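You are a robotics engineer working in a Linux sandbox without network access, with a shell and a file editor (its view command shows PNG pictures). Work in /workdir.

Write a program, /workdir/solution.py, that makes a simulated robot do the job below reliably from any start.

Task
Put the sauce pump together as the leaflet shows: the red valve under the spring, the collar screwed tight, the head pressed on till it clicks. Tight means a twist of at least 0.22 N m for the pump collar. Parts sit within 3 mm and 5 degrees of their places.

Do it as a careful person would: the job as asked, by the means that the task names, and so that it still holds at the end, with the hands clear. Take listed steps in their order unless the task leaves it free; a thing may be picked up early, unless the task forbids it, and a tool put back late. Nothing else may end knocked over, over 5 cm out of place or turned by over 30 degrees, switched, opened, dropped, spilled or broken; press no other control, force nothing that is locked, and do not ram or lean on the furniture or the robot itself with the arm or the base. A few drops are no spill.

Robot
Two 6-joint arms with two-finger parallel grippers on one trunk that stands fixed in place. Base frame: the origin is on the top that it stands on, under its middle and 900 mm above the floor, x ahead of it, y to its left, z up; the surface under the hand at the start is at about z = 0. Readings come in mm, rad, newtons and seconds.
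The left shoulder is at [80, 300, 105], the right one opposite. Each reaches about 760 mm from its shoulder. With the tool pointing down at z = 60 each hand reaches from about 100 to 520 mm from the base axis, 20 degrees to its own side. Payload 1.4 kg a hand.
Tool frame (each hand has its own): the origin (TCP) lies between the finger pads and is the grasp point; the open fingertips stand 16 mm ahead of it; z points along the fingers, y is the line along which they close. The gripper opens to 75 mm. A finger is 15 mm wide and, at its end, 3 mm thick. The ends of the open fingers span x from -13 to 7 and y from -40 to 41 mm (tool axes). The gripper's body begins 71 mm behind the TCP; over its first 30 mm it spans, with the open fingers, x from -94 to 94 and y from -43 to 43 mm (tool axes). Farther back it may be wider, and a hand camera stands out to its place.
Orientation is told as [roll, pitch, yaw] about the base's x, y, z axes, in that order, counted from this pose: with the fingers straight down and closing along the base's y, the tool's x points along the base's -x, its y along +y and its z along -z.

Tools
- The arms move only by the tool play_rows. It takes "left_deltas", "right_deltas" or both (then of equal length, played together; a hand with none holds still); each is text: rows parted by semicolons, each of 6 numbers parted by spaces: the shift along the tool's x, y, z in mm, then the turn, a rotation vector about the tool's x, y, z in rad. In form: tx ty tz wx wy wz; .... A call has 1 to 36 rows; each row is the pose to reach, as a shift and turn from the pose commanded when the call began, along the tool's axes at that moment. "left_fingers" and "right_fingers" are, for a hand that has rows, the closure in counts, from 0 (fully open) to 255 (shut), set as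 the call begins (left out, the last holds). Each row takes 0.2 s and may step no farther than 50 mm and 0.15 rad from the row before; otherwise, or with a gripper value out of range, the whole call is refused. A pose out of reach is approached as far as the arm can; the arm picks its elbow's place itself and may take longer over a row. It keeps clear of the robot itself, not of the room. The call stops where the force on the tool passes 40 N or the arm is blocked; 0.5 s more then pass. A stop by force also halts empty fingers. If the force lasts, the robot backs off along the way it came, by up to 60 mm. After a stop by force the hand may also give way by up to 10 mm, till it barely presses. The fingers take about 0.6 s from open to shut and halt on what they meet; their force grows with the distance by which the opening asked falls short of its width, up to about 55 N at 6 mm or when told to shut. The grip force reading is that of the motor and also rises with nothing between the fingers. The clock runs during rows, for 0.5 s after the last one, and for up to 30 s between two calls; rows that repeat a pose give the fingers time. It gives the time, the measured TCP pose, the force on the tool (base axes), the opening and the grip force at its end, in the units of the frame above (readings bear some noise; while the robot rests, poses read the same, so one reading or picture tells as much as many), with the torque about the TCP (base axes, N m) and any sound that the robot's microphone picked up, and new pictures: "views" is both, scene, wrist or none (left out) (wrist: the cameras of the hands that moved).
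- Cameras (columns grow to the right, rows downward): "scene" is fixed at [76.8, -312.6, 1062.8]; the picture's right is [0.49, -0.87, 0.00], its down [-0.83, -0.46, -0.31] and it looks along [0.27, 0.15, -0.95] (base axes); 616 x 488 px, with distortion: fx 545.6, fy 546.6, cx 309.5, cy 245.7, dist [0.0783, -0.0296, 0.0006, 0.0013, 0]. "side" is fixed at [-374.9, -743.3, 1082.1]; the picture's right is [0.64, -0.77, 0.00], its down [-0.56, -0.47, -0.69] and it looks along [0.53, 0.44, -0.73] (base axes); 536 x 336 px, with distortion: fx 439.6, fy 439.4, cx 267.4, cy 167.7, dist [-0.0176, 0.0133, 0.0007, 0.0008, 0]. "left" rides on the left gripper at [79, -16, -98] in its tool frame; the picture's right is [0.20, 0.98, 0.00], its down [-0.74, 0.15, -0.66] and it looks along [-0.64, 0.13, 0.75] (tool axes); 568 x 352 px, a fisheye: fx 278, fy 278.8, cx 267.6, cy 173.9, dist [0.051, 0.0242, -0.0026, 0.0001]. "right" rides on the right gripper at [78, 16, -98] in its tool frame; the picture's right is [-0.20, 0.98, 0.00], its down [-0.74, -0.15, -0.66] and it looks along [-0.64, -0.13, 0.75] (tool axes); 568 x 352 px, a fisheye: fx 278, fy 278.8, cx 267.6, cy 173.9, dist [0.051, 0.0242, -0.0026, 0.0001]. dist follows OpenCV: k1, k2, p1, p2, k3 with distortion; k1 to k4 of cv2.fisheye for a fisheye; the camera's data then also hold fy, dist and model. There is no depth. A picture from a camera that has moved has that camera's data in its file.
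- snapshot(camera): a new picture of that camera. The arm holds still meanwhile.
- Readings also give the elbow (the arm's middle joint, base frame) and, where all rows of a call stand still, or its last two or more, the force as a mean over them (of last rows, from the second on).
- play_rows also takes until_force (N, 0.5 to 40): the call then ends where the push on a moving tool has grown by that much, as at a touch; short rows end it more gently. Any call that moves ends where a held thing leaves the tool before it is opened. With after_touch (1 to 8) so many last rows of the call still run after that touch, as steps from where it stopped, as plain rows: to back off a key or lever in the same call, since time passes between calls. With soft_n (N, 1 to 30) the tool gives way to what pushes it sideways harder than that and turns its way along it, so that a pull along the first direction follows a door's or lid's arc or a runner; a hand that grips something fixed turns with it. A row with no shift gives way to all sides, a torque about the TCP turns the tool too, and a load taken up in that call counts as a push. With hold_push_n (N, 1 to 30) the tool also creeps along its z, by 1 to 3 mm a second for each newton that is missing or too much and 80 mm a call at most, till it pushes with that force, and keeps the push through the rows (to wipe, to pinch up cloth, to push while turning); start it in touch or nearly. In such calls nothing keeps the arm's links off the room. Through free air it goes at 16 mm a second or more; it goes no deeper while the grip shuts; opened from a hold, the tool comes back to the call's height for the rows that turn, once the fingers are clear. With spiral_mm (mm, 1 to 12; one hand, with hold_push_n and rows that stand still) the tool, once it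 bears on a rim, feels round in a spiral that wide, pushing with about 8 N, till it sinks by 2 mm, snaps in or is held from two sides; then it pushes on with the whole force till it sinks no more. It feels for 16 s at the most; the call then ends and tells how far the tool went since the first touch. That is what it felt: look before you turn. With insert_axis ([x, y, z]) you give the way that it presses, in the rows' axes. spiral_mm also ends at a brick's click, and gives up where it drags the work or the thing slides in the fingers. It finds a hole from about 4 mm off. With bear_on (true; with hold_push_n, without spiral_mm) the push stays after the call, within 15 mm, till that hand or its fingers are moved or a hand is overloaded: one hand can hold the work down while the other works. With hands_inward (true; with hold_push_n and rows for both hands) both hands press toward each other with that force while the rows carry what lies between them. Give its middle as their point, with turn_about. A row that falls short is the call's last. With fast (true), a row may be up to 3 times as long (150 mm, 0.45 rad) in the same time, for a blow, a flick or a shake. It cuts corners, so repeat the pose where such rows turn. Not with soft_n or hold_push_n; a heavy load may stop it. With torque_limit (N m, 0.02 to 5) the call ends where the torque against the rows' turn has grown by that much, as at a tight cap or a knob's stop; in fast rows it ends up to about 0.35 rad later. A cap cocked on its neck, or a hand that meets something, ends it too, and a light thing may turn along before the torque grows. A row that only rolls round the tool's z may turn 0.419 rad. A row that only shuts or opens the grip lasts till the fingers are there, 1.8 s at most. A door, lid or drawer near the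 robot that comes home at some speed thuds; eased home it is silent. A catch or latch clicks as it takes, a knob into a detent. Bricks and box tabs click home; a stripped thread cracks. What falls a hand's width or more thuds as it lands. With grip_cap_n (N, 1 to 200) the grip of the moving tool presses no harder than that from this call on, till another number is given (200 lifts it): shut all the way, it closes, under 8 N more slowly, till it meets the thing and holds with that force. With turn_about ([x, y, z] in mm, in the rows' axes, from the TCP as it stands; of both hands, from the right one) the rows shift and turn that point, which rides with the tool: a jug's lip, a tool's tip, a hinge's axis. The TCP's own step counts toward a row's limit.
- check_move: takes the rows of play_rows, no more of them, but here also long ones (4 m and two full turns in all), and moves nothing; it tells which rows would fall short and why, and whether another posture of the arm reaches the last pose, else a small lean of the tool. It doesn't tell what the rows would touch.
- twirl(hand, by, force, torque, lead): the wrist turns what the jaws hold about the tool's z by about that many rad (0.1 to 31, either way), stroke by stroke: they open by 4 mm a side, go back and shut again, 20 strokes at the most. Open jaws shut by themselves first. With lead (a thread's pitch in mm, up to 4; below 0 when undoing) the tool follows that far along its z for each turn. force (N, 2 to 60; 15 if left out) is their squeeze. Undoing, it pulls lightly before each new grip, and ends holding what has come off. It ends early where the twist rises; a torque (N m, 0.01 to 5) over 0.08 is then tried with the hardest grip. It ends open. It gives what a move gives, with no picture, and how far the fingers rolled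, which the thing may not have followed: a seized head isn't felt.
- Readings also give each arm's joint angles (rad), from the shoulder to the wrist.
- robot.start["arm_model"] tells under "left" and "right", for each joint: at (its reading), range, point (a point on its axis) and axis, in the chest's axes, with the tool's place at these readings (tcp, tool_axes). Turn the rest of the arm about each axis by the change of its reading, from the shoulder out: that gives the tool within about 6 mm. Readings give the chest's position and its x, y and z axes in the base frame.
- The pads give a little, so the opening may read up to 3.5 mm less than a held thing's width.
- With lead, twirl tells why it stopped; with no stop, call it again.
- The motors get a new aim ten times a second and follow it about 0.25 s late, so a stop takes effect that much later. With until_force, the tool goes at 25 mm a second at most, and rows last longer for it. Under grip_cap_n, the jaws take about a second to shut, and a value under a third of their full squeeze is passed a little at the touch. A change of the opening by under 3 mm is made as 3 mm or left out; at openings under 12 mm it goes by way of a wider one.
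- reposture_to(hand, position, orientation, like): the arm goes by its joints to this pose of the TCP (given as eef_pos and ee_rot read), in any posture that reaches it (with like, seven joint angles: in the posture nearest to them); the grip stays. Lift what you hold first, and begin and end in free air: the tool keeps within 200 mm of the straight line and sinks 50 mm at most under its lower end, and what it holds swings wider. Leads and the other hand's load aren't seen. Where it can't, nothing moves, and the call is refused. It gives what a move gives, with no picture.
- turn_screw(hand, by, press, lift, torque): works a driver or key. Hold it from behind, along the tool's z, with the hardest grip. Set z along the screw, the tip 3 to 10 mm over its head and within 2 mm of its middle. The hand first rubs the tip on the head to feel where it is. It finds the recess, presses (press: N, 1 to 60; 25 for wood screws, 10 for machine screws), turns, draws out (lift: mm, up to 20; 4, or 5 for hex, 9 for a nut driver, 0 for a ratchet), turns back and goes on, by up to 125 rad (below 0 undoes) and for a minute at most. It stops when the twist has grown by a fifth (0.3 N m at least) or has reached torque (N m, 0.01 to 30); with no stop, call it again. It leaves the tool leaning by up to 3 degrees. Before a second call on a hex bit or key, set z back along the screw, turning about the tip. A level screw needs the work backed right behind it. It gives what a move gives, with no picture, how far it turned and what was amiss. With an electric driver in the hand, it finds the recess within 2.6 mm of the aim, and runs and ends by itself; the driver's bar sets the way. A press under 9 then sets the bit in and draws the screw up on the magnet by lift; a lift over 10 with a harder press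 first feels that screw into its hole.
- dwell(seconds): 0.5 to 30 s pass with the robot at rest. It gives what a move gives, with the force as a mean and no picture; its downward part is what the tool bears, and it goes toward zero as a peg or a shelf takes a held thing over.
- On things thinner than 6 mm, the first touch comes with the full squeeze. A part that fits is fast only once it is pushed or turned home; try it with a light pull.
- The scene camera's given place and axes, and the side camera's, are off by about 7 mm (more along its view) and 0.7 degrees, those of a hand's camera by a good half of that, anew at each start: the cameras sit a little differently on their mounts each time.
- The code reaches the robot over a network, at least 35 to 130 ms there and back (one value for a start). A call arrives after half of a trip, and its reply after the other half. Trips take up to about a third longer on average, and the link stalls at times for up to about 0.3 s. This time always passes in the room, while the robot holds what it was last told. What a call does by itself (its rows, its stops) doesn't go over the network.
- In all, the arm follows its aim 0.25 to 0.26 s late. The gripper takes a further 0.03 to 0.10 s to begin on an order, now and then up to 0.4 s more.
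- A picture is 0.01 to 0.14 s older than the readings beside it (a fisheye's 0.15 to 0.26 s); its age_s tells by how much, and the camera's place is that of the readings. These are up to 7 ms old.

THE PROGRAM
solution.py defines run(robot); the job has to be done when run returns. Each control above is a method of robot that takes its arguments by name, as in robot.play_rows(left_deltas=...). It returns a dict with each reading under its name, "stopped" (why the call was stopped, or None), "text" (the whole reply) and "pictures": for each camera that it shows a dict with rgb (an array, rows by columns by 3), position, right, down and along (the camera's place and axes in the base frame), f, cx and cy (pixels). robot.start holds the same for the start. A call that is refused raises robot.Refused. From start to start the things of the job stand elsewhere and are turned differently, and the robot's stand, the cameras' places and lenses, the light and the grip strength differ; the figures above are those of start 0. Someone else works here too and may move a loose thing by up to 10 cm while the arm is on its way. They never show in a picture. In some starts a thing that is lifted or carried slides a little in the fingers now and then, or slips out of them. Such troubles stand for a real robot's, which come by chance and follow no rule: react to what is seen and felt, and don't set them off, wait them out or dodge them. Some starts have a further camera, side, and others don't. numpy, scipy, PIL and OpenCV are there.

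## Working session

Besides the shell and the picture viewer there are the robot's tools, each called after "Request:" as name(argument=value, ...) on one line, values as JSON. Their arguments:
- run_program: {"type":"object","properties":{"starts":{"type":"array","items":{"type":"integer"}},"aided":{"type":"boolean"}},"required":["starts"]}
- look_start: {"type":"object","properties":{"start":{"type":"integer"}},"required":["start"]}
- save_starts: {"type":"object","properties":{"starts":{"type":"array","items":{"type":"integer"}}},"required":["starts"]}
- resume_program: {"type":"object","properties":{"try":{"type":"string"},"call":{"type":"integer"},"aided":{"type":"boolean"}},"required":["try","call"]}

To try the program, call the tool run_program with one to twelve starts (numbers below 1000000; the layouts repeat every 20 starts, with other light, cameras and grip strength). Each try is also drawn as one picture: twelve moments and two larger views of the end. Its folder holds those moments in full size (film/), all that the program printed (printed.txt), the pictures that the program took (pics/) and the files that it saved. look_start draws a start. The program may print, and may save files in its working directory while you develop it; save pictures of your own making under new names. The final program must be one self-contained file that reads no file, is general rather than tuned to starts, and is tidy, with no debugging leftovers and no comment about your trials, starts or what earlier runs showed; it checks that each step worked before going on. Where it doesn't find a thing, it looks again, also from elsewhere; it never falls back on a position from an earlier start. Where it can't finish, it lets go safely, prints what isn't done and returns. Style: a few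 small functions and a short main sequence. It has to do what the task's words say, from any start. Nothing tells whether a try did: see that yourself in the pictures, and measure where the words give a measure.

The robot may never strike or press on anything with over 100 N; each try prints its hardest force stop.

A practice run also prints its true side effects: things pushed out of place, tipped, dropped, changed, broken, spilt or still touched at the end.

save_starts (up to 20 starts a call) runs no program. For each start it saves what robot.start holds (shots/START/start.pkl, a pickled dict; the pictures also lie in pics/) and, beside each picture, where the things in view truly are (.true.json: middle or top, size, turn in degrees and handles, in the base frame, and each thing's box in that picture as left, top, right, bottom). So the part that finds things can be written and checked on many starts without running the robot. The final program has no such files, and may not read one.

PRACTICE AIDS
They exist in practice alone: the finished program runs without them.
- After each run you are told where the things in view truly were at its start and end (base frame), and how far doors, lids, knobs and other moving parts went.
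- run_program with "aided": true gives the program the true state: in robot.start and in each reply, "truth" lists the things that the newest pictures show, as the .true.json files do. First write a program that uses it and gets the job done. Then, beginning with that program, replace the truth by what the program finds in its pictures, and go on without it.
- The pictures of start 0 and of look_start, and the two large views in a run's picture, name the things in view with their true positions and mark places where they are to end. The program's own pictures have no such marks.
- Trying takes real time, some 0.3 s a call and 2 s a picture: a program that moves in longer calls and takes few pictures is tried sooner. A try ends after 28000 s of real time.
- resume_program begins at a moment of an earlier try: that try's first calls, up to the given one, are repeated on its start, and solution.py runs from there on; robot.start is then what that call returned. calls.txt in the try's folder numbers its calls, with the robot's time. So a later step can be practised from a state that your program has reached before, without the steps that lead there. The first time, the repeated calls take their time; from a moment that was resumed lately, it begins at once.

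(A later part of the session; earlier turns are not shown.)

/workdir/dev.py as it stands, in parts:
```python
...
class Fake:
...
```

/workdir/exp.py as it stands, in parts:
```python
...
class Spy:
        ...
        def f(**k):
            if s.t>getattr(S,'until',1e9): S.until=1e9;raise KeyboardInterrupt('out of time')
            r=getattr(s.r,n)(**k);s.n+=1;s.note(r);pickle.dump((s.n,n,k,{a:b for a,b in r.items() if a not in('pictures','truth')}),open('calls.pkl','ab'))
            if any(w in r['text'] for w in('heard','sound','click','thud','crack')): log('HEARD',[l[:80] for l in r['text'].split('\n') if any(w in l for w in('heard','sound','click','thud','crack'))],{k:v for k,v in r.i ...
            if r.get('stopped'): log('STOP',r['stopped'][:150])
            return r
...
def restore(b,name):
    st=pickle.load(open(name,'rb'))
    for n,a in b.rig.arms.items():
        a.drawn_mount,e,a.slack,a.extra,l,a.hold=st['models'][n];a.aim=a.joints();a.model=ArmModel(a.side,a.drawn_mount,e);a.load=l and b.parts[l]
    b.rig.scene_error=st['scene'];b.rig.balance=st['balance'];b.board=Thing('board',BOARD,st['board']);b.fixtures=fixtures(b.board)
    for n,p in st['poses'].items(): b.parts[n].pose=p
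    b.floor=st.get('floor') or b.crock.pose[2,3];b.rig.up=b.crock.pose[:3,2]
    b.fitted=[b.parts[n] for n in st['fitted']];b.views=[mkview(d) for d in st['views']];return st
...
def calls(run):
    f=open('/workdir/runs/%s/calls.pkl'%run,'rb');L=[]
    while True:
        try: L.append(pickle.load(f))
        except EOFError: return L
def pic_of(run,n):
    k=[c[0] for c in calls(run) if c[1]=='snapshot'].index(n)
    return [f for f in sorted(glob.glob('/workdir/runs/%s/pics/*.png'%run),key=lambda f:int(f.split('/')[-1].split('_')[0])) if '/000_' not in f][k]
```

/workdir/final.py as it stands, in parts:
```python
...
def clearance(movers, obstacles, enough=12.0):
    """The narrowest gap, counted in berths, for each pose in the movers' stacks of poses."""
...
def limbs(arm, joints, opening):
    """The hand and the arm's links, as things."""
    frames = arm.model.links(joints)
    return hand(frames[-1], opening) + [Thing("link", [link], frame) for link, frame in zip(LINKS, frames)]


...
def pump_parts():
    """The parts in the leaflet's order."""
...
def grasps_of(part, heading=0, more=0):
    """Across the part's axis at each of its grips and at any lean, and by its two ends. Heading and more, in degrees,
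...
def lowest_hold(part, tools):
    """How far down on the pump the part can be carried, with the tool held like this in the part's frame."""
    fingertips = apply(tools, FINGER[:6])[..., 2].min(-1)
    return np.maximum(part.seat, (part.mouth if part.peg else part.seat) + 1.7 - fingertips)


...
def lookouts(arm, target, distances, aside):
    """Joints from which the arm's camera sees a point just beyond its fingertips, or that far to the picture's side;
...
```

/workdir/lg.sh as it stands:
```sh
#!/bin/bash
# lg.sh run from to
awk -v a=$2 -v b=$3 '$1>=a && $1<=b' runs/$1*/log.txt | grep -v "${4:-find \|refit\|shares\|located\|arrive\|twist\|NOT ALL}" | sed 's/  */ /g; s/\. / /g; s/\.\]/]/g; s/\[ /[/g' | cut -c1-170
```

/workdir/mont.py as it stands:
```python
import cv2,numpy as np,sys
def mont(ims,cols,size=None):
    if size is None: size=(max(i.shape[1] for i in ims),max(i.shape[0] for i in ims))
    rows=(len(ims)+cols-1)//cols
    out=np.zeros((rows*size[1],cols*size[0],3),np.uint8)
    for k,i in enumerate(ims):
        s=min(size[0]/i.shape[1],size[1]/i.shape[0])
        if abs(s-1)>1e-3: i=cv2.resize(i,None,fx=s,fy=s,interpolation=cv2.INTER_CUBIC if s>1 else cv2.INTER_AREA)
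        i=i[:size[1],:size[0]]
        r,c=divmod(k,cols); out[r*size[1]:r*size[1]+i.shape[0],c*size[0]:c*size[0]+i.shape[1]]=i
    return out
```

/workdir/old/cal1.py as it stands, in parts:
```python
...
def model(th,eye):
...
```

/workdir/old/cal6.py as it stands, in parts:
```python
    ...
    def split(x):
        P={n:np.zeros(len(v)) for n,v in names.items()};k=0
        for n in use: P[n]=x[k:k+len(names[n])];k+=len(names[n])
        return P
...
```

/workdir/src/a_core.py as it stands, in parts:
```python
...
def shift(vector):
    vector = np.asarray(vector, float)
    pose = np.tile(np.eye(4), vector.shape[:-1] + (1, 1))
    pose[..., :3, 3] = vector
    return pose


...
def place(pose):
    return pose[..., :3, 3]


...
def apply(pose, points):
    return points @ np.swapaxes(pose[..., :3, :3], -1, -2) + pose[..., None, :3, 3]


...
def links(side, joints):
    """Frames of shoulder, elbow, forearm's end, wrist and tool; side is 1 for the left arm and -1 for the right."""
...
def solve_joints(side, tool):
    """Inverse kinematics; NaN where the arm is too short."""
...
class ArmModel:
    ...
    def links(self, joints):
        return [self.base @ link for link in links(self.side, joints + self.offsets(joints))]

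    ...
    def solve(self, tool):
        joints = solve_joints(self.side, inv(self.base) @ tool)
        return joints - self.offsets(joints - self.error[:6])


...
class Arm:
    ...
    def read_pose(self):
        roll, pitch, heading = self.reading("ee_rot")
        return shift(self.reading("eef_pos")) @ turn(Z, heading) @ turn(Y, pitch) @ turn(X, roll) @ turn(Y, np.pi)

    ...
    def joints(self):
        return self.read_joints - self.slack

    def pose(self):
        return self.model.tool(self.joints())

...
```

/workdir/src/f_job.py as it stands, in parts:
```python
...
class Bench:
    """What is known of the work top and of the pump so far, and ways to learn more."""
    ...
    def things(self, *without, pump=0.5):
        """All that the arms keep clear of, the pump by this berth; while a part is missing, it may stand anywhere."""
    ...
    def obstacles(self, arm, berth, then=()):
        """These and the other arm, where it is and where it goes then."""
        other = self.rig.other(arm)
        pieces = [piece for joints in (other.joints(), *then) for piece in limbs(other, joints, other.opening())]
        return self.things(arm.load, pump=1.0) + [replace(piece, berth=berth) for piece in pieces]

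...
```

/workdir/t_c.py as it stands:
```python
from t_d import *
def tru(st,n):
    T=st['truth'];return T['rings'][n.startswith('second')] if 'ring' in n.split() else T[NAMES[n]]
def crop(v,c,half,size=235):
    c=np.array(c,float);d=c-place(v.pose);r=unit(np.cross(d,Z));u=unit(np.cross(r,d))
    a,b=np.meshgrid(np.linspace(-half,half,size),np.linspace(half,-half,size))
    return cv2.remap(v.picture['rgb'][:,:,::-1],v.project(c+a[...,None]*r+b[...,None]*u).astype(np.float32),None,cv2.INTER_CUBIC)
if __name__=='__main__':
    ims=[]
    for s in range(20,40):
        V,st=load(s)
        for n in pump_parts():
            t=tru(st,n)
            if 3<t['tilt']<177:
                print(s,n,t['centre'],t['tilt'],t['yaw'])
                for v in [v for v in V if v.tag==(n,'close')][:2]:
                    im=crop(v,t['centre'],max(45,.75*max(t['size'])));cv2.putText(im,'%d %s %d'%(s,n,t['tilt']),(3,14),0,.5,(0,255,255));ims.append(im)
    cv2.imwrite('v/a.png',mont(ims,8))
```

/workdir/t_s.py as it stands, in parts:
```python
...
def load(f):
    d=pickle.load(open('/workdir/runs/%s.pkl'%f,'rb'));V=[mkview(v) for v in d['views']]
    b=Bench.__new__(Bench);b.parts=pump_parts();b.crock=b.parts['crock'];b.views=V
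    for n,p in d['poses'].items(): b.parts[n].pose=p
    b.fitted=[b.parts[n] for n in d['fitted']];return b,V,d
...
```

```bash
cd /workdir; cat exp.py | cut -c1-260; python - <<'E'
from PIL import Image
import glob
fs=sorted(glob.glob('runs/048_start200/pics/*.png'))
fs=[f for f in fs if 978<=int(f.split('/')[-1].split('_')[0])<=1003]
print(fs)
E
sed -n 985,1012p runs/048_start200/calls.txt | cut -c1-150
```

```text
# dev harness: logging, truth, dumps
import dev,traceback,copy,resource
from dev import *
NAMES={'crock':'sauce crock','lid':'crock lid','barrel':'pump barrel','valve':'foot valve','spring':'return spring','plunger':'pump plunger','collar':'pump collar','head':'pump head'}
S=type('S',(),dict(spy=None,f=None,depth=0,n=0))
def log(*a):
    if S.f is None: S.f=open('log.txt','a')
    print('%4d'%(S.spy.n if S.spy else 0)+' '*S.depth,*['%.2f'%x if isinstance(x,(float,np.floating)) else np.array2string(x,precision=1) if isinstance(x,np.ndarray) else x for x in a],file=S.f,flush=True)
class Spy:
    def __init__(s,robot): s.r=robot;s.start=robot.start;s.Refused=robot.Refused;s.truth={};s.n=0;s.t=0;s.note(robot.start);S.spy=s
    def note(s,r):
        if 'left_eef_pos' not in r and not r.get('pictures'): s.last=dict(r,truth=s.last.get('truth'));return
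        rings=[t for t in r.get('truth') or [] if t['name']=='portion ring']
        if len(rings)==2: s.truth['rings']=rings
        for t in r.get('truth') or []: s.truth[t['name']]=t
        s.last=r;s.t=r.get('time_s',s.t)
    def __getattr__(s,n):
        if n.startswith('__'): raise AttributeError(n)
        def f(**k):
            if s.t>getattr(S,'until',1e9): S.until=1e9;raise KeyboardInterrupt('out of time')
            r=getattr(s.r,n)(**k);s.n+=1;s.note(r);pickle.dump((s.n,n,k,{a:b for a,b in r.items() if a not in('pictures','truth')}),open('calls.pkl','ab'))
            if any(w in r['text'] for w in('heard','sound','click','thud','crack')): log('HEARD',[l[:80] for l in r['text'].split('\n') if any(w in l for w in('heard','sound','click','thud','crack'))],{k:v for k,v in r.items() if 'sound' in k or 'heard' in k})
            if r.get('stopped'): log('STOP',r['stopped'][:150])
            return r
        return f
def true_pose(part,t):
    h=max(S.corners[:,2].max() for S in part.solids);y=t['yaw']*DEG
    M=shift(t['centre'])@turn(Z,y-90*DEG*(part.name in('crock','head')))@shift(-h/2*Z)
    return M@shift(-24*X) if part.name=='head' else M
def centre(p,pose=None):
    h=max(S.corners[:,2].max() for S in p.solids);return place((p.pose if pose is None else pose)@shift(h/2*Z+24*X*(p.name=='head')))
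def tr(p,pose=None):
    T=S.spy.truth
    if 'ring' in p.name.split():
        L=[t for t in S.spy.last.get('truth') or [] if t['name']=='portion ring']+T.get('rings',[])
        return min(L[:2],key=lambda t:norm(centre(p,pose)-t['centre'])) if L else None
    return T.get(NAMES[p.name])
def vs(p,pose=None):
    pose=p.pose if pose is None else pose
    if pose is None: return 'none'
    t=tr(p,pose);c=centre(p,pose)
    return '%s t%.0f y%.0f'%(c.round(),tilt(pose)/DEG,wrap(yaw(pose)+np.pi/2)/DEG)+(' err %s T t%.0f y%.0f'%((c-t['centre']).round(1),t['tilt'],t['yaw']) if t else '')
def rel(p):
    t=tr(p);c=S.spy.truth.get('sauce crock')
    if not t or not c: return ''
    h=max(S.corners[:,2].max() for S in p.solids);d=np.subtract(t['centre'],c['centre'])+[0,0,50-h/2]
    if p.name=='head': d=d-turn(Z,(t['yaw']-90)*DEG)[:3,0]*24
    return 'TRUE %s t%.0f dy%.0f'%(d.round(),t['tilt'],wrap(t['yaw']-c['yaw'],90 if p.name=='lid' else 360))
def slim(v): return dict(v.__dict__,hands=dict(v.hands))
def vdump(views,name='views.pkl'): pickle.dump([slim(v) for v in views],open(name,'wb'))
def mkview(d):
    v=View(d['camera'],d['picture'],d['pose'],d['joints'],d['hands'],d.get('balance',np.ones(3)));v.__dict__.update(d);return v
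def vload(name): return [mkview(d) for d in pickle.load(open(name,'rb'))]
def dump(b,name,views=True,**k):
    st=dict(models={n:(a.drawn_mount,a.model.error,a.slack,a.extra,a.load and a.load.name,a.hold) for n,a in b.rig.arms.items()},scene=b.rig.scene_error,balance=b.rig.balance,board=b.board.pose,poses={n:p.pose for n,p in b.parts.items()},fitted=[p.name for p i
    pickle.dump(st,open(name,'wb'))
def restore(b,name):
    st=pickle.load(open(name,'rb'))
    for n,a in b.rig.arms.items():
        a.drawn_mount,e,a.slack,a.extra,l,a.hold=st['models'][n];a.aim=a.joints();a.model=ArmModel(a.side,a.drawn_mount,e);a.load=l and b.parts[l]
    b.rig.scene_error=st['scene'];b.rig.balance=st['balance'];b.board=Thing('board',BOARD,st['board']);b.fixtures=fixtures(b.board)
    for n,p in st['poses'].items(): b.parts[n].pose=p
    b.floor=st.get('floor') or b.crock.pose[2,3];b.rig.up=b.crock.pose[:3,2]
    b.fitted=[b.parts[n] for n in st['fitted']];b.views=[mkview(d) for d in st['views']];return st
def resume(robot,path):
    spy=Spy(robot);spy.start=dict(robot.start,pictures=pickle.load(open('/workdir/shots/0/start.pkl','rb'))['pictures'])
    b=Bench(spy);st=restore(b,'/workdir/runs/'+path);spy.n=st['n'];spy.truth=dict(st['truth'],**spy.truth);return b
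def oops():
    t=traceback.format_exc().strip().split('\n');m=('OOPS',[l.strip().split('/')[-1].replace('.py", line','').replace(', in','') for l in t if l.strip().startswith('File') and 'exp.py' not in l][-5:],t[-1]);print(*m);log(*m)
def overlay(v,things,centre,half,size=330,covers=()):
    c=np.array(centre,float);d=c-place(v.pose);r=unit(np.cross(d,Z));u=unit(np.cross(r,d))
    a,b=np.meshgrid(np.linspace(-half,half,size),np.linspace(half,-half,size))
    im=cv2.remap(v.picture['rgb'][:,:,::-1],v.project(c+a[...,None]*r+b[...,None]*u).astype(np.float32),None,cv2.INTER_CUBIC)
    for t,col in zip(things,((0,255,0),(0,0,255),(255,0,255),(0,255,255))):
        for _,loc,_,_ in t.outline(place(v.pose)):
            P=apply(t.pose,loc);P=P[shown(v,P,list(covers)+[o for o in things if o is not t])]-place(v.pose);P=P*((d@d)/(P@d))[:,None]-d
            for x,y in zip(P@r,P@u): cv2.circle(im,(int(round((x/half+1)*(size-1)/2)),int(round((1-y/half)*(size-1)/2))),1,col,-1)
    return im
def hook(owner,name,after=None,before=None):
    fn=getattr(owner,name,None)
    if fn is None: return
    def g(*a,**k):
        if before: before(*a,**k)
        S.depth+=1
        try: r=fn(*a,**k)
        finally: S.depth-=1
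        if after:
            try: after(r,*a,**k)
            except Exception: log('hook failed',name,traceback.format_exc()[-300:])
        return r
    setattr(owner,name,g)
def limit(n):
    S.count=getattr(S,'count',0)+(n=='free_hands')
    if S.count>getattr(S,'most',4): raise KeyboardInterrupt('too many troubles')
def trace():
    G=[];F=[]
    hook(dev,'glimpse',lambda r,v,t,p,c,*a,**k:G.append((v,t,r,p,c)))
    hook(dev,'fit',lambda r,V,t,*a,**k:F.__setitem__(slice(None),[r[1]]))
    def show(b,part,target,c,half):
        m,_,cov=landmark(b,target);V=b.views[-2:];p0=V[1].pose;V[1].move_to(S.cam)
        cv2.imwrite('s%04d_%s.jpg'%(S.spy.n,part.name.replace(' ','')),mont([overlay(v,[part,m],c,half,300,[x for x in cov if x is not part]) for v in V],2));V[1].move_to(p0)
    def scs(): return ' '.join('%.2f/%.2f'%(r[0][1],r[1][1]) for r in S.R)
    def sight_(r,b,arm,gate,**k):
        part=arm.load;t=b.parts[gate.target];h=gate.other;c=place(t.pose@shift(h*Z));show(b,part,t,c+5*Z,80 if part.name=='lid' else 46);p=shift(gate.own*Z)
        log('sight',t.name,scs(),'at',offset(b,part,gate),'t%.1f'%(tilt(inv(b.crock.pose)@part.pose)/DEG),'y%.1f'%(yaw(inv(b.crock.pose)@part.pose)/DEG) if part.turns<24 else '','dp',place(part.pose@p)-place(S.pre['poses'][part.name]@p),'dt',c-place(S.pre['pos
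    def inspect_(r,b,arm,part):
        t=b.parts[part.gates[-1].target];show(b,part,t,place(b.crock.pose@shift((part.seat+part.length+110)/2*Z)),75);L=inv(b.crock.pose)@part.pose
        log('INSPECT',scs(),place(L),'t%.1f y%.1f'%(tilt(L)/DEG,yaw(L)/DEG),rel(part),'L'+rel(b.parts['lid'])[4:],'crock',vs(b.crock)[-42:])
    def presight(b,arm,gate,**k): S.pre=dict(poses={n:p.pose for n,p in b.parts.items()},hold=arm.hold,fitted=[p.name for p in b.fitted],part=(arm.load or gate).name,gate=arm.load and arm.load.gates.index(gate),k=k);S.b=b;S.R=[]
    hook(dev,'sight',sight_,presight);hook(dev,'inspect',inspect_,presight)
    hook(dev,'fit_pair',lambda r,*a,**k:S.R.append(r))
    hook(dev,'both_views',lambda r,*a:pickle.dump(dict(S.pre,views=[slim(v) for v in r]),open('s%04d.pkl'%S.spy.n,'wb')))
    hook(View,'move_to',before=lambda v,p:setattr(S,'cam',v.pose))
    def watch_(r,b,arm,h,*a):
        t=place(b.crock.pose@shift(h*Z));o=b.rig.other(arm);e=place(o.pose()@o.model.mount)-t
        log('watch d%.0f down %.0f off-y %.0f'%(norm(e),np.arcsin(unit(e)[2])/DEG,np.arccos(abs(unit(e[:2])@unit(arm.pose()[:2,1])))/DEG))
    hook(dev,'watch',watch_)
    hook(Rig,'allows',lambda r,rig,arm,*a:r or log('NOT ALLOWED',arm.name,S.spy.last.get('text','')[:170]))
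    def lid_(r,b):
        L=inv(r[1])@r[0];log('LID',scs(),place(L),'t%.1f y%.1f'%(tilt(L)/DEG,yaw(L)/DEG),rel(b.parts['lid']),'stand',vs(b.crock,r[1])[-42:]);V=b.views[-2:]
        cv2.imwrite('s%04d_LID.jpg'%S.spy.n,mont([overlay(v,[b.parts['lid'].at(r[0]),b.crock.at(r[1])],place(r[1]@shift(80*Z)),105,300) for v in V],2));dump(b,'k%04d.pkl'%S.spy.n,False,V=[slim(v) for v in V],pre=S.pre3,floor=b.floor)
    hook(Bench,'find_lid',lid_,lambda b:(setattr(S,'R',[]),setattr(S,'pre3',{n:q.pose for n,q in b.parts.items()})))
    hook(Bench,'find_pump',lambda r,b:log('pump',vs(b.crock)))
    def appr(r,b,arm,tool,t,c,p):
        v,t,(m,sc),p,c=G[-1];cv2.imwrite('s%04d_app.jpg'%S.spy.n,overlay(v,[t.at(m)],place(t.pose@shift(p)),60,300,c));log('approach',arm.name,t.name,sc,place(r))
    hook(dev,'approach',appr)
    for n in('bring','press','push_again','free_hands','set_down'): hook(dev,n,before=lambda b,*a,n=n:(log(n.upper()),limit(n),n in('press','push_again') and dump(b,'b%04d_%s.pkl'%(S.spy.n,n),False)))
    hook(Bench,'survey_again',before=lambda b,p:(log('SURVEY'),setattr(S,'pre2',{n:q.pose for n,q in b.parts.items()})))
    hook(Bench,'locate',before=lambda b,p,hints=(),**k:S.spy.n>150 and dump(b,'l%04d_%s.pkl'%(S.spy.n,p.name.replace(' ','')),hints=hints,pre=getattr(S,'pre2',0)))
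    hook(dev,'refit',lambda r,V,p,*a:S.depth<3 and S.spy.n>150 and log('refit',p.name,r[1]))
    hook(dev,'screw_tight',before=lambda b,p:dump(b,'b%04d_screw.pkl'%S.spy.n,False))
    def twist(r,rig,c,**k):
        if getattr(S,'tw',0):
            a=rig.arms['left' if 'left_deltas' in k else 'right'];log('twist',a.reading('torque').round(2).tolist(),'yaw %.0f z %.1f'%(yaw(a.pose())/DEG,a.at(PINCH)[2]),a.reading('ft_force'))
    hook(Rig,'call',twist);hook(dev,'turn_stroke',lambda *a:setattr(S,'tw',0),lambda *a:setattr(S,'tw',1))
    hook(Arm,'arrive',lambda r,a,p,t,o=0:log('arrive %.0f'%o,a.at(p)-t+o*a.rig.up,'F %.0f'%a.push()))
    hook(dev,'enter',lambda r,*a:log('ENTER',r))
    hook(Arm,'wiggle',lambda r,a,p,*rad:log('wiggle',rad,a.at(p)-S.p,a.reading('ft_force')),lambda a,p,*k:setattr(S,'p',a.at(p)))
    hook(dev,'plan_carry',lambda r,b,p:log('plan',p.name,r[1],r[0].arm.name,'score',r[0].score,'lean %.0f h %.0f end t%.0f'%(np.arccos(-r[0].tool[2,2])/DEG,place(r[0].tool@shift(PINCH))[2],tilt(r[0].end)/DEG),vs(p)))
    hook(dev,'close_on',lambda r,arm,t,w:log('closed',arm.opening(),w))
    hook(dev,'mount',before=lambda b,p,*a:(dump(b,'b%04d_%s.pkl'%(S.spy.n,p.name.replace(' ',''))),log('MOUNT',p.name,'cpu %.0f t %.0f mem %d'%(time.process_time(),S.spy.t,resource.getrusage(0).ru_maxrss/1000))))
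    hook(dev,'insert',before=lambda b,a,e:dump(b,'b%04d_insert.pkl'%S.spy.n,False,spin=e))
    hook(Arm,'lower',lambda r,arm,goal,point,force,*a:log('lower f%.0f left %.1f maxF %.0f'%(force,r,S.F),arm.reading('ft_force'),'off',(place(arm.pose()@shift(point))-place(goal@shift(point)))[:2]),lambda *a:setattr(S,'F',0))
    hook(Arm,'push',lambda r,a:setattr(S,'F',max(getattr(S,'F',0),r)))
    hook(Bench,'locate',lambda r,b,p,*a,**k:log('located',p.name,vs(p)))
    hook(dev,'find',lambda r,V,p,*a:log('find',p.name,[(place(q)[:2].round().tolist(),round(float(s),2)) for q,s in r[:3]]))
    hook(Bench,'find_label',lambda r,b:log('label',vs(b.crock)))
    hook(dev,'label_shares',lambda r,*a:log('shares',(r*10).round()))
    hook(dev,'screw_tight',lambda r,b,p:log('screwed',r.reading('torque')))
    init=Trouble.__init__;Trouble.__init__=lambda s,m:(init(s,m),log('TROUBLE',m))[0]
def verdict(b):
    for c in('scene','left','right'): b.rig.look(c)
    if S.spy.truth: log('END',*['%s %s;'%(n,rel(p)[5:]) for n,p in b.parts.items() if p.pose is not None and n!='crock'])

def calls(run):
    f=open('/workdir/runs/%s/calls.pkl'%run,'rb');L=[]
    while True:
        try: L.append(pickle.load(f))
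        except EOFError: return L
def pic_of(run,n):
    k=[c[0] for c in calls(run) if c[1]=='snapshot'].index(n)
    return [f for f in sorted(glob.glob('/workdir/runs/%s/pics/*.png'%run),key=lambda f:int(f.split('/')[-1].split('_')[0])) if '/000_' not in f][k]
['runs/048_start200/pics/1001_right.png', 'runs/048_start200/pics/1002_left.png', 'runs/048_start200/pics/979_right.png', 'runs/048_start200/pics/980_left.png', 'runs/048_start200/pics/983_right.png', 'runs/048_start200/pics/984_left.png']
985 1768.8 s play_rows
986 1768.8 s snapshot
987 1768.9 s snapshot
988 1770.0 s check_move
989 1774.4 s play_rows
990 1774.5 s check_move
991 1777.6 s play_rows
992 1777.7 s snapshot
993 1779.3 s play_rows
994 1780.9 s play_rows
995 1781.8 s play_rows
996 1782.8 s play_rows
997 1784.4 s play_rows
998 1785.3 s play_rows
999 1786.3 s play_rows
1000 1787.3 s play_rows
1001 1788.2 s play_rows
1002 1789.2 s play_rows
1003 1790.2 s play_rows
1004 1791.1 s play_rows
1005 1791.3 s check_move
1006 1794.9 s play_rows
1007 1797.8 s play_rows
1008 1797.9 s snapshot
1009 1798.0 s snapshot
1010 1800.3 s play_rows
1011 1801.9 s play_rows
1012 1803.7 s play_rows
```

```bash
cd /workdir; cat > /tmp/v.py <<'E'
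from exp import *
run='048_start200'
ims=[cv2.imread(pic_of(run,n)) for n in (992,1008,1009)]
cv2.imwrite('/tmp/a.png',mont(ims,2))
for c in calls(run):
    if 990<=c[0]<=1007 and c[1]=='play_rows': r=c[3];print(c[0],np.round(r['left_eef_pos']),np.round(r['left_ee_rot'],2),r['left_ft_force'],r['left_torque'],r['left_opening'])
E
PYTHONPATH=. python /tmp/v.py
```

```text
Traceback (most recent call last):
  File "/tmp/v.py", line 1, in <module>
    from exp import *
  File "/workdir/exp.py", line 2, in <module>
    import dev,traceback,copy,resource
  File "/workdir/dev.py", line 7, in <module>
    exec(compile(open(_f).read(),_f,'exec'),globals())
    ~~~~^^^^^^^^^^^^^^^^^^^^^^^^^^^^^^^^^^^^^^^^^^^^^^
  File "/workdir/src/a_core.py", line 10, in <module>
    import cv2
ModuleNotFoundError: No module named 'cv2'
```

View /tmp/a.png

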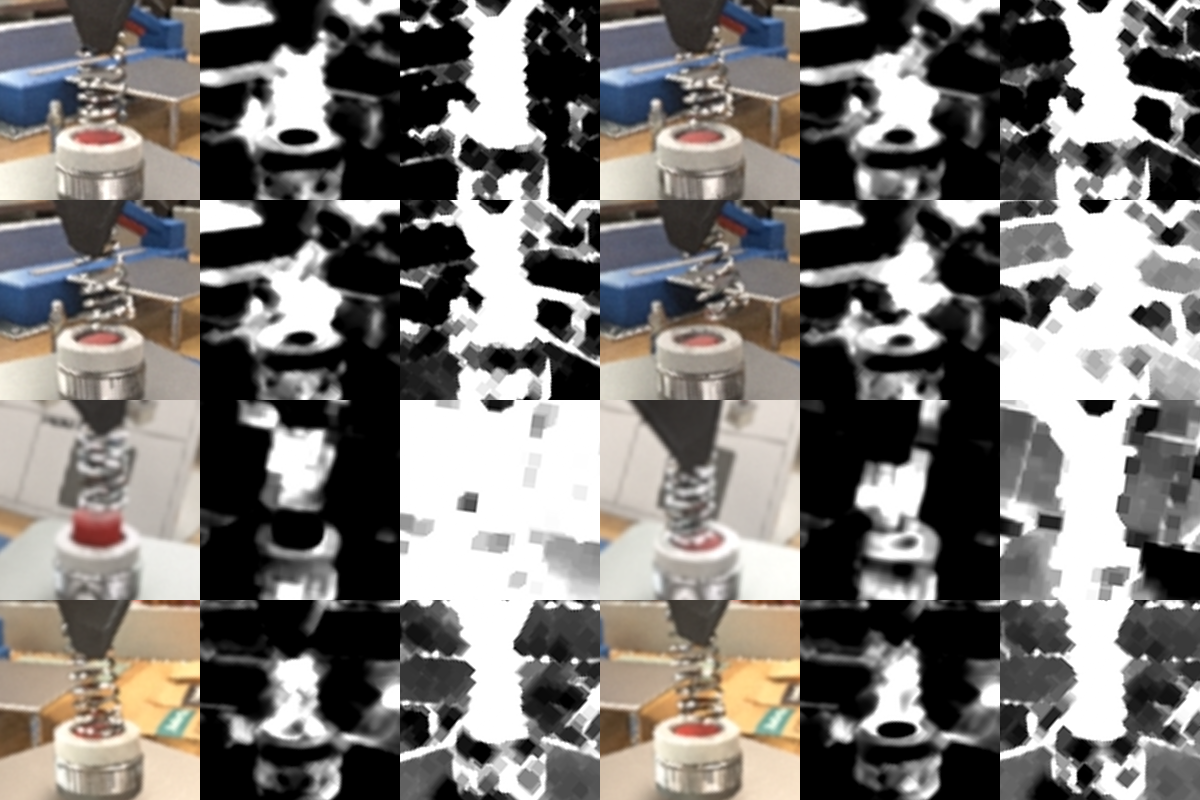

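```bash
cd /workdir; echo $PYTHONPATH; cp /tmp/v.py v.py; python v.py
```

```text
991 [ 206. -129.  248.] [-0.03 -1.12 -1.01] [0.7, -1.1, 1.4] [0.02, -0.01, 0.0] 74.9
993 [ 229. -163.  232.] [-0.01 -1.12 -1.02] [-2.0, 1.5, -1.2] [0.0, 0.01, -0.02] 49.0
994 [ 235. -173.  226.] [-0.01 -1.13 -1.02] [-0.3, 1.2, 0.1] [0.05, 0.03, 0.04] 49.0
995 [ 233. -174.  225.] [-0.01 -1.13 -1.04] [0.9, -0.1, 1.5] [0.02, 0.05, 0.03] 49.0
996 [ 234. -173.  226.] [-0.01 -1.13 -1.03] [-0.1, -2.7, 0.8] [0.02, 0.01, 0.01] 49.0
997 [ 235. -173.  226.] [-0.   -1.13 -1.03] [0.1, 0.3, -0.3] [0.02, -0.05, 0.02] 32.9
998 [ 233. -174.  224.] [ 0.   -1.15 -1.01] [-1.5, 0.7, 3.3] [0.06, 0.05, -0.08] 32.9
999 [ 234. -174.  224.] [-0.   -1.16 -0.99] [-1.7, 2.2, 5.1] [0.13, 0.05, -0.05] 32.9
1000 [ 235. -174.  223.] [-0.01 -1.16 -0.99] [-3.0, 3.2, 3.2] [0.01, -0.02, 0.02] 32.9
1001 [ 235. -173.  223.] [-0.   -1.15 -0.99] [-1.2, 3.6, 3.3] [0.0, -0.02, 0.02] 32.9
1002 [ 235. -173.  222.] [-0.01 -1.15 -0.99] [-1.4, 3.0, 7.6] [0.1, 0.03, -0.02] 32.9
1003 [ 234. -174.  224.] [-0.01 -1.16 -0.98] [-0.7, 1.0, 3.6] [0.08, 0.0, -0.04] 32.9
1004 [ 233. -174.  225.] [-0.02 -1.16 -0.96] [-1.1, 2.8, 0.3] [0.0, -0.02, 0.0] 32.9
1006 [ 233. -174.  225.] [-0.02 -1.16 -0.96] [-0.9, 2.4, -0.2] [-0.06, 0.0, -0.03] 32.9
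1007 [ 233. -174.  225.] [-0.02 -1.16 -0.96] [-0.4, 1.9, -1.3] [-0.03, 0.0, -0.07] 32.9
```

View /tmp/a.png

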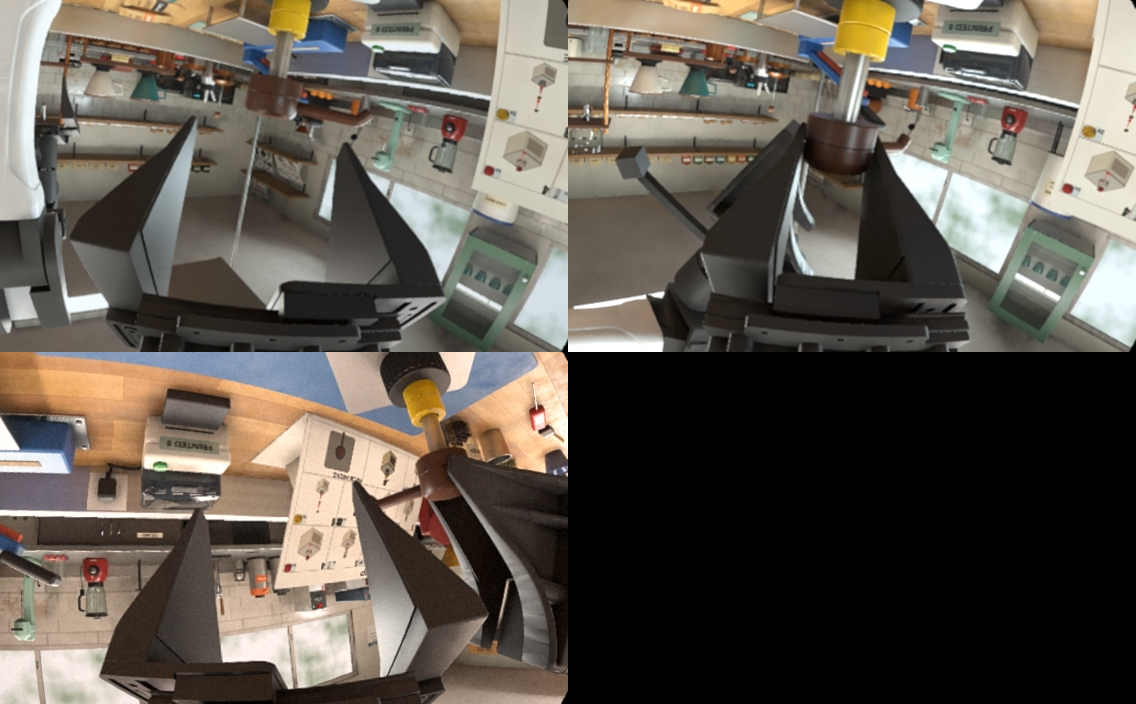

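```bash
cd /workdir; cat > v.py <<'E'
from dev import *
P=pump_parts();h=P['head'];g=grasps_of(h)
ok=np.isfinite(g.merits)
leans=list(range(-145,146,10))
print('heading  grip0 leans -145..145 | grip1')
for k in range(24): print('%4d'%(k*15),''.join('#' if x else '.' for x in ok[k,:30]),''.join('#' if x else '.' for x in ok[k,30:60]),ok[k,60:])
print(len(FINGERS[0].skin),FINGERS[0].radius)
E
python v.py
```

```text
heading  grip0 leans -145..145 | grip1
   0 ###..######################### ####..######################## [ True  True]
  15 ####.......################### ####....#.#################### [ True  True]
  30 ####.........################# ####........################## [ True  True]
  45 ###...........################ ##...........################# [ True  True]
  60 .................##....####... ...............#.....####..... [ True  True]
  75 ......##...................##. ..##...................#...... [ True  True]
  90 ####.......................... ..................###......... [ True  True]
 105 ......###.#..........##....... ..........##...#.........#.... [ True  True]
 120 ....###.....###............... #.....####.....##............. [ True  True]
 135 ####################.......... #####################......... [ True  True]
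 150 ######################........ ######################........ [ True  True]
 165 #######################......# #######################....... [ True False]
 180 ######################.#..#### #######################..##### [False False]
 195 #######################......# #######################...#... [False  True]
 210 ######################........ ######################........ [ True  True]
 225 ####################.......... #####################......... [ True  True]
 240 ....###.....###............... #.....####.....##............. [ True  True]
 255 ......###.#..........##....... ..........##...#.........#.... [ True  True]
 270 ####.......................... ..................###......... [ True  True]
 285 ......##...................##. ..##...................#...... [ True  True]
 300 .................##....####... ...............#.....####..... [ True  True]
 315 ###...........################ ##...........################# [ True  True]
 330 ####.........################# ####........################## [ True  True]
 345 ####.......################### ####....#.#################### [ True  True]
180 66.80093072580152
```

```bash
cd /workdir; ./lg.sh 048_start212 150 900 | cut -c1-160 | grep -v "sight\|lower\|wiggle" | head -90
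```

```text
 154 watch d219 down 26 off-y 59
 156 INSPECT 0.48/0.53 [0.3 -0.2 95.1] t0.2 y-1.1 TRUE [-10 -1 93] t11 dy0 L [-10 -1 93] t11 dy0 crock 6] t10 y86 err [-0.1 -1.5 5.8] T t11 y85
 156 MOUNT barrel cpu 59 t 303 mem 241
 156 BRING
 156 plan barrel True left score 12.12 lean 45 h 95 end t10 [322 -33 63] t0 y90 err [0.9 -0.1 2.8] T t0 y81
 162 approach left barrel 0.52 [-1 -0.8 1.1]
 166 closed 33.20 35.00
 174 watch d221 down 26 off-y 74
 198 ENTER True
 227 watch d188 down 26 off-y 76
 229 INSPECT 0.50/0.47 [0.1 -0.5 37.8] t0.2 y-1.0 TRUE [-7 -1 37] t11 dy-12 L [-11 0 93] t11 dy0 crock 7] t10 y85 err [0.9 -0.3 6.9] T t11 y85
 229 PRESS
 235 approach left lid 0.46 [-0.5 2.1 -0.5]
 260 watch d190 down 26 off-y 89
 262 INSPECT 0.46/0.50 [0.3 -0.4 34.3] t0.2 y0.0 TRUE [-7 -1 34] t10 dy-12 L [-11 -1 93] t10 dy0 crock 7] t10 y85 err [0.2 -1 7.3] T t10 y85
 262 MOUNT valve cpu 71 t 447 mem 241
 262 BRING
 262 plan valve True left score 14.08 lean 35 h 17 end t10 [495 134 9] t0 y90 err [-0.7 0 0.5] T t180 y-56
 269 approach left valve 0.53 [0.1 0.3 0.3]
 273 closed 19.00 21.00
 276 TROUBLE the other hand cannot watch the pump
 276 FREE_HANDS
 278 SET_DOWN
 292 SURVEY
 331 LID 0.55/0.39 [-2.7 -2.3 94.7] t0.7 y0.1 TRUE [-11 -1 93] t10 dy0 stand 4] t10 y85 err [2 -0.3 4.2] T t10 y85
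 331 pump [190 -208 64] t10 y85 err [-0.9 -2.4 4.4] T t10 y85
 331 BRING
 331 plan valve True left score 11.45 lean 35 h 17 end t10 [497 134 7] t1 y90 err [-1.8 -2.5 -0.8] T t180 y-56
 338 approach left valve 0.54 [1.5 1.8 2.4]
 343 closed 19.00 21.00
 347 TROUBLE the other hand cannot watch the pump
 347 FREE_HANDS
 349 SET_DOWN
 364 SURVEY
 404 LID 0.34/0.33 [-3.7 0.3 96.1] t1.4 y0.3 TRUE [-11 -1 93] t10 dy0 stand 4] t10 y84 err [2.2 -2.1 4.5] T t10 y85
 404 pump [189 -207 66] t10 y84 err [-1.8 -1.4 5.9] T t10 y85
 404 BRING
 404 plan valve True left score 4.81 lean 35 h 17 end t10 [502 133 9] t3 y90 err [-2.2 -2.1 0.8] T t180 y-56
 412 approach left valve 0.57 [2.5 2.6 1.2]
 417 closed 19.00 21.00
 420 TROUBLE the other hand cannot watch the pump
 420 FREE_HANDS
 422 SET_DOWN
 436 SURVEY
 475 LID 0.54/0.39 [-3.6 -2.3 94.4] t0.6 y1.1 TRUE [-11 -1 93] t10 dy0 stand 5] t10 y84 err [2.9 -0.1 4.7] T t10 y85
 475 pump [190 -208 64] t10 y85 err [-0.9 -2 4.5] T t10 y85
 475 BRING
 475 plan valve True left score -2.73 lean 35 h 17 end t10 [505 135 7] t3 y89 err [-0.9 -2 -0.7] T t180 y-57
 482 approach left valve 0.56 [0.6 1.9 1.5]
 486 closed 19.00 21.00
 490 TROUBLE the other hand cannot watch the pump
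 490 FREE_HANDS
 492 SET_DOWN
 509 SURVEY
 548 LID 0.54/0.37 [-2.7 -0.7 94.5] t0.8 y-0.0 TRUE [-11 -1 93] t10 dy0 stand 4] t10 y85 err [2 -1.5 4.4] T t10 y85
 548 pump [190 -208 64] t10 y85 err [-0.8 -1.9 4.4] T t10 y85
 548 BRING
 548 plan valve True left score -22.38 lean 35 h 17 end t10 [504 133 8] t3 y89 err [-1.2 -1.9 -0.1] T t180 y-58
 555 approach left valve 0.52 [0.9 2 2 ]
 558 closed 19.00 21.00
 561 TROUBLE the other hand cannot watch the pump
 561 FREE_HANDS
 563 SET_DOWN
 577 SURVEY
 616 LID 0.54/0.35 [-2.7 -0.9 94.7] t0.7 y0.2 TRUE [-11 -1 93] t10 dy0 stand 4] t10 y85 err [2.1 -1.6 4.4] T t10 y85
 616 pump [190 -208 65] t10 y85 err [-0.7 -2.3 4.6] T t10 y85
 616 BRING
 616 plan valve True left score -37.57 lean 35 h 17 end t10 [509 133 8] t3 y89 err [-1.7 -0.8 -0.3] T t180 y-57
 623 approach left valve 0.56 [1.3 1 1.6]
 629 closed 19.00 21.00
 633 TROUBLE the other hand cannot watch the pump
 633 FREE_HANDS
 635 SET_DOWN
 653 SURVEY
 692 LID 0.54/0.37 [-2.9 -1.9 94.7] t0.8 y0.1 TRUE [-11 -1 93] t10 dy0 stand 4] t10 y85 err [2.3 -0.4 4.4] T t10 y85
 692 pump [190 -208 65] t10 y85 err [-0.8 -2.1 4.6] T t10 y85
 692 BRING
 692 plan valve False left score 28.18 lean 25 h 17 end t0 [513 132 6] t3 y89 err [0.5 -1.4 -1.8] T t180 y-57
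 699 approach left valve 0.58 [1.7 1.4 2.2]
 703 closed 19.00 21.00
 704 SET_DOWN
 726 BRING
 726 plan valve True left score 12.43 lean 55 h 17 end t10 [291 72 24] t1 y90 err [0.4 -0.4 3.5] T t180 y-57
 733 approach left valve 0.43 [0.3 0.2 0.4]
 736 closed 19.00 21.00
 742 watch d191 down 27 off-y 60
 764 ENTER True
 774 MOUNT spring cpu 174 t 1431 mem 377
 774 BRING
 774 plan spring False right score 22.71 lean 75 h 42 end t90 [498 -34 8] t90 y172 err [-1.7 -2.6 -0.5] T t90 y-96
```

```bash
cd /workdir; awk '$1>=273 && $1<=277 || $1>=343 && $1<=348 || $1>=772' runs/048_start212/log.txt | cut -c1-200 | head -40; ls runs/048_start212/*.pkl | xargs -n1 basename | grep "^b" | tr '\n' ' '; cat t_p.py | cut -c1-220
```

```text
 273   closed 19.00 21.00
 276     TROUBLE the other hand cannot watch the pump
 276  FREE_HANDS
 343   closed 19.00 21.00
 347     TROUBLE the other hand cannot watch the pump
 347  FREE_HANDS
 772   lower f16 left 3.8 maxF 18 [-2.2  5.3  8.3] off [ 0.  -2.3]
 774 MOUNT spring cpu 174 t 1431 mem 377
 774  BRING
 774   plan spring False right score 22.71 lean 75 h 42 end t90 [498. -34.   8.] t90 y172 err [-1.7 -2.6 -0.5] T t90 y-96
 779     STOP stopped in row 18 (right hand): the arm was blocked (upper arm on something outside); the commanded pose is now the measured one
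 779    TROUBLE the right arm was stopped on its way
 779  FREE_HANDS
 779 OOPS ['File "solution 12 run', 'h_main 19 run', 'g_work 411 mount', 'g_work 397 persist'] KeyboardInterrupt: too many troubles
 782 END lid [-11.   0.  93.] t11 dy0; barrel [-6. -1. 33.] t11 dy-12; valve [-15.  -1. 121.] t169 dy154; spring [310. 176. -24.] t90 dy178; plunger [220.  12.   2.] t0 dy-176; collar [163. 111.   2.]
b0075_lid.pkl b0088_insert.pkl b0156_barrel.pkl b0169_insert.pkl b0229_press.pkl b0262_valve.pkl b0276_insert.pkl b0347_insert.pkl b0420_insert.pkl b0490_insert.pkl b0561_insert.pkl b0633_insert.pkl b0739_insert.pkl b0774_spring.pkl # offline: find all parts in stored views of 20..39 (cached), then plan all carries
from t_col import *
from t_f import pick,err
from multiprocessing import Pool
ORDER=['crock','lid','barrel','collar','head','first ring','second ring','valve','spring']
def bench_of(s):
    V,st=load(s);b=Bench(Fake(pickle.load(open('shots/%d/start.pkl'%(s%20),'rb'))));b.board=Thing('board',BOARD,st['board']);b.fixtures=fixtures(b.board)
    for n,a in b.rig.arms.items():
        m=st['models'][n];a.drawn_mount=m[0];a.model=ArmModel(a.side,m[0],m[1]);a.read_joints=parked(a)
    f='v/poses%d.pkl'%s
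    if not os.path.exists(f):
        V=pick(V,s);b.parts['plunger'].pose=b.board.pose@shift(PLUNGER_SOCKET);sc={}
        for n in ORDER:
            r=find(V,b.parts[n],b.board,90,b.covers());b.parts[n].pose,sc[n]=r[0]
        pickle.dump(({n:p.pose for n,p in b.parts.items()},sc),open(f,'wb'))
    P,sc=pickle.load(open(f,'rb'))
    for n,p in P.items(): b.parts[n].pose=p
    g=gauge(st);bad=[]
    for n in ORDER:
        p=b.parts[n];e=min((err(p,p.pose,t,g) for t in(st['truth']['rings'] if 'ring' in n.split() else [tru(st,n)])),key=lambda e:norm(e[0]))
        if norm(e[0])>6 or abs(e[1])>8: bad.append('%s(%.2f) %.0fmm %.0fdeg'%(n,sc[n],norm(e[0]),e[1]))
    return b,bad
def one(s):
    b,bad=bench_of(s);out=[]
    for p in list(b.parts.values())[1:]:
        t0=time.process_time();txt=''
        try:
            for k in range(3):
                c,ok=plan_carry(b,p);txt+='%s%.0f/%.0f%s'%(c.arm.name[0],c.score,np.arccos(-c.tool[2,2])/DEG,'' if ok else '>%.0f>'%(tilt(c.end)/DEG))
                if ok: break
                p.pose=c.end if tilt(c.end)>1 else resting(p,shift(place(c.end))@turn(Z,yaw(c.end)),b.board)
        except Trouble as e: txt+='FAIL t%.0f'%(tilt(p.pose)/DEG)
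        out.append('%s %s%s'%(p.name[:3],txt,' (%.0fs)'%(time.process_time()-t0) if time.process_time()-t0>6 else ''));p.pose=b.crock.pose@shift(p.seat*Z);b.fitted.append(p)
    print(s,'; '.join(out),bad or '',flush=True)
if __name__=='__main__': Pool(2).map(one,eval(sys.argv[1]),1)
```

```bash
cd /workdir; cat > v.py <<'E'
from exp import *
from t_col import Fake
run='048_start212'
b=Bench(Fake(pickle.load(open('shots/12/start.pkl','rb'))));st=restore(b,'runs/%s/b0774_spring.pkl'%run)
C={c[0]:c for c in calls(run)}
for n in (777,778,779):
    print(n,C[n][1],C[n][3].get('right_joint angles'),C[n][3].get('right_ft_force'))
r=C[779][3];b.rig.reply=r;a=b.arms[1];q=solve_joints(-1,a.read_pose());L=a.model.links(q)
for p in b.fitted+[b.crock]:
    pts=apply(inv(L[0])@p.pose,np.vstack([s.skin for s in p.solids]))
    d=norm(pts[:,:2],axis=1);k=np.argsort(d)[:3];print(p.name,pts[k].round())
print(q/DEG)
E
python v.py; ls runs/048_start212/film | tail -3; ls runs/048_start212/pics | sort -n | tail -4
```

```text
777 play_rows [-0.253, -0.539, 0.0, 2.044, 1.363, 1.218, -0.822] [-0.2, -0.3, 0.5]
778 check_move None None
779 play_rows [0.522, 0.723, 0.0, 0.939, 1.25, 1.681, 0.579] [0.7, 0.4, -0.3]
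lid [[45.  4. 37.]
 [46. -0. 38.]
 [47.  9. 38.]]
barrel [[ 63.  11. 100.]
 [ 63.  13.  99.]
 [ 64.   8. 102.]]
valve [[ 62.  15. 109.]
 [ 61.  18. 111.]
 [ 63.  12. 111.]]
crock [[48.  5. 36.]
 [49. -1. 37.]
 [49.  8. 36.]]
[29.93 41.36 53.76 71.57 96.43 33.21]
09_1062s.png
10_1291s.png
11_1454s.png
838_left.json
838_left.png
839_right.json
839_right.png
```

```bash
cd /workdir; cat > v.py <<'E'
from exp import *
import json
fs=sorted(glob.glob('runs/048_start212/film/*'))
print(fs[-1],cv2.imread(fs[-1]).shape)
ps=sorted(glob.glob('runs/048_start212/pics/*scene.png'),key=lambda f:int(f.split('/')[-1].split('_')[0]))
a=cv2.imread(ps[-1]);b=cv2.imread('shots/12/pics/000_side.png') if glob.glob('shots/12/pics/000_side.png') else cv2.imread('start0/pics/000_side.png')
b=cv2.resize(b,None,fx=488/b.shape[0]*1.0,fy=488/b.shape[0]*1.0)
cv2.imwrite('/tmp/a.png',np.hstack([a,b]))
E
python v.py
```

```text
runs/048_start212/film/11_1454s.png (400, 640, 3)
```

View /tmp/a.png

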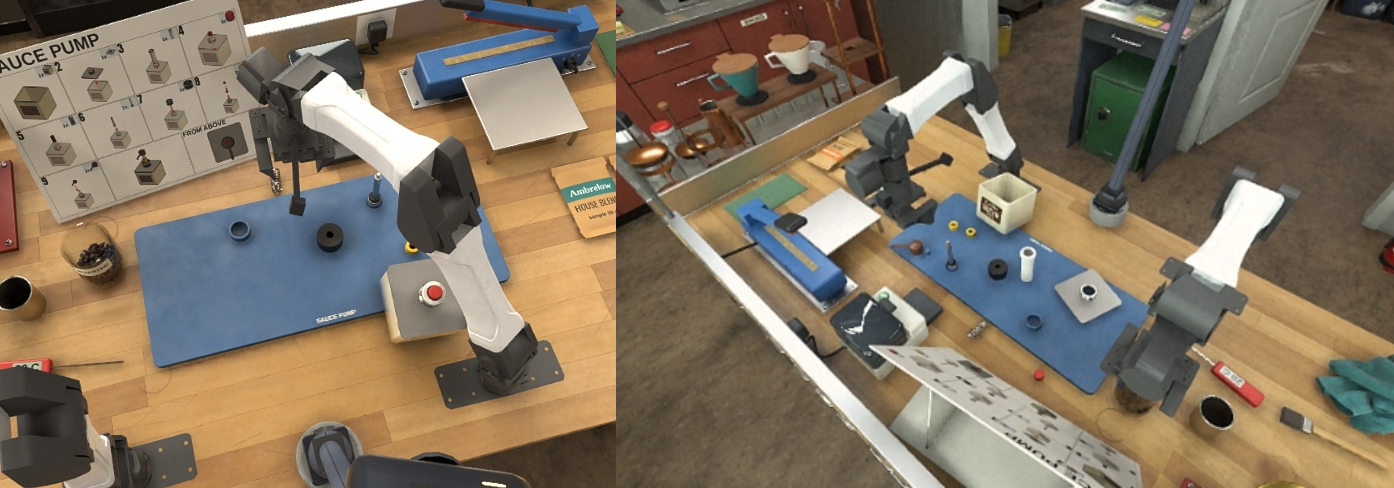

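```bash
cd /workdir; cat > v.py <<'E'
from exp import *
from t_col import Fake
run='048_start212'
C={c[0]:c for c in calls(run)}
for n in (276,347,420,633,739):
    b=Bench(Fake(pickle.load(open('shots/12/start.pkl','rb'))))
    b.rig.reply=C[n][3]
    for a in b.arms: a.read_joints=solve_joints(a.side,a.read_pose())
    st=restore(b,'runs/%s/b%04d_insert.pkl'%(run,n));arm=b.arms[0];o=b.arms[1];part=arm.load
    low = b.crock.pose @ st['spin'] @ shift(lowest_hold(part, inv(arm.hold)) * Z) @ inv(arm.hold)
    then=[arm.model.solve(t) for t in [shift(-20 * Z) @ low, low @ shift(-BACK_OFF * Z)]]
    target=place(b.crock.pose@shift(130*Z))
    J=np.concatenate([lookouts(o,target,190+np.array([0,30,60,100,150]),a)[0] for a in (0,-.7,.75)])
    g=clearance(limbs(o,J,75),b.obstacles(o,1.3,then),40.);g0=clearance(limbs(o,J,75),b.things(part,pump=1.),40.)
    J2=np.concatenate([lookouts(o,target,np.array([380,420,470]),a)[0] for a in (0,-.7,.75)])
    g2=clearance(limbs(o,J2,75),b.obstacles(o,1.3,then),40.) if len(J2) else np.array([0])
    print(n,(arm.joints()/DEG).round(),len(J),'static ok',(g0>25).sum(),np.sort(g)[::-1][:8].round(),'far',len(J2),np.sort(g2)[::-1][:5].round())
E
python v.py
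```

```text
276 [ 81.  32.  55.  53. 100.  -5.] 280 static ok 265 [20. 19. 16. 15. 15. 15. 15. 14.] far 0 [0]
347 [ 78.  38.  44.  65.  82. -34.] 288 static ok 268 [16. 16. 16. 16. 15. 15. 14. 14.] far 0 [0]
420 [ 81.  33.  55.  54. 100.  -6.] 274 static ok 259 [17. 17. 16. 15. 14. 14. 14. 13.] far 0 [0]
633 [ 78.  37.  46.  65.  81. -34.] 289 static ok 269 [18. 18. 17. 17. 17. 16. 16. 15.] far 0 [0]
739 [81. 14. 94. 13. 97. -8.] 288 static ok 268 [31. 30. 27. 27. 26. 25. 24. 24.] far 0 [0]
```

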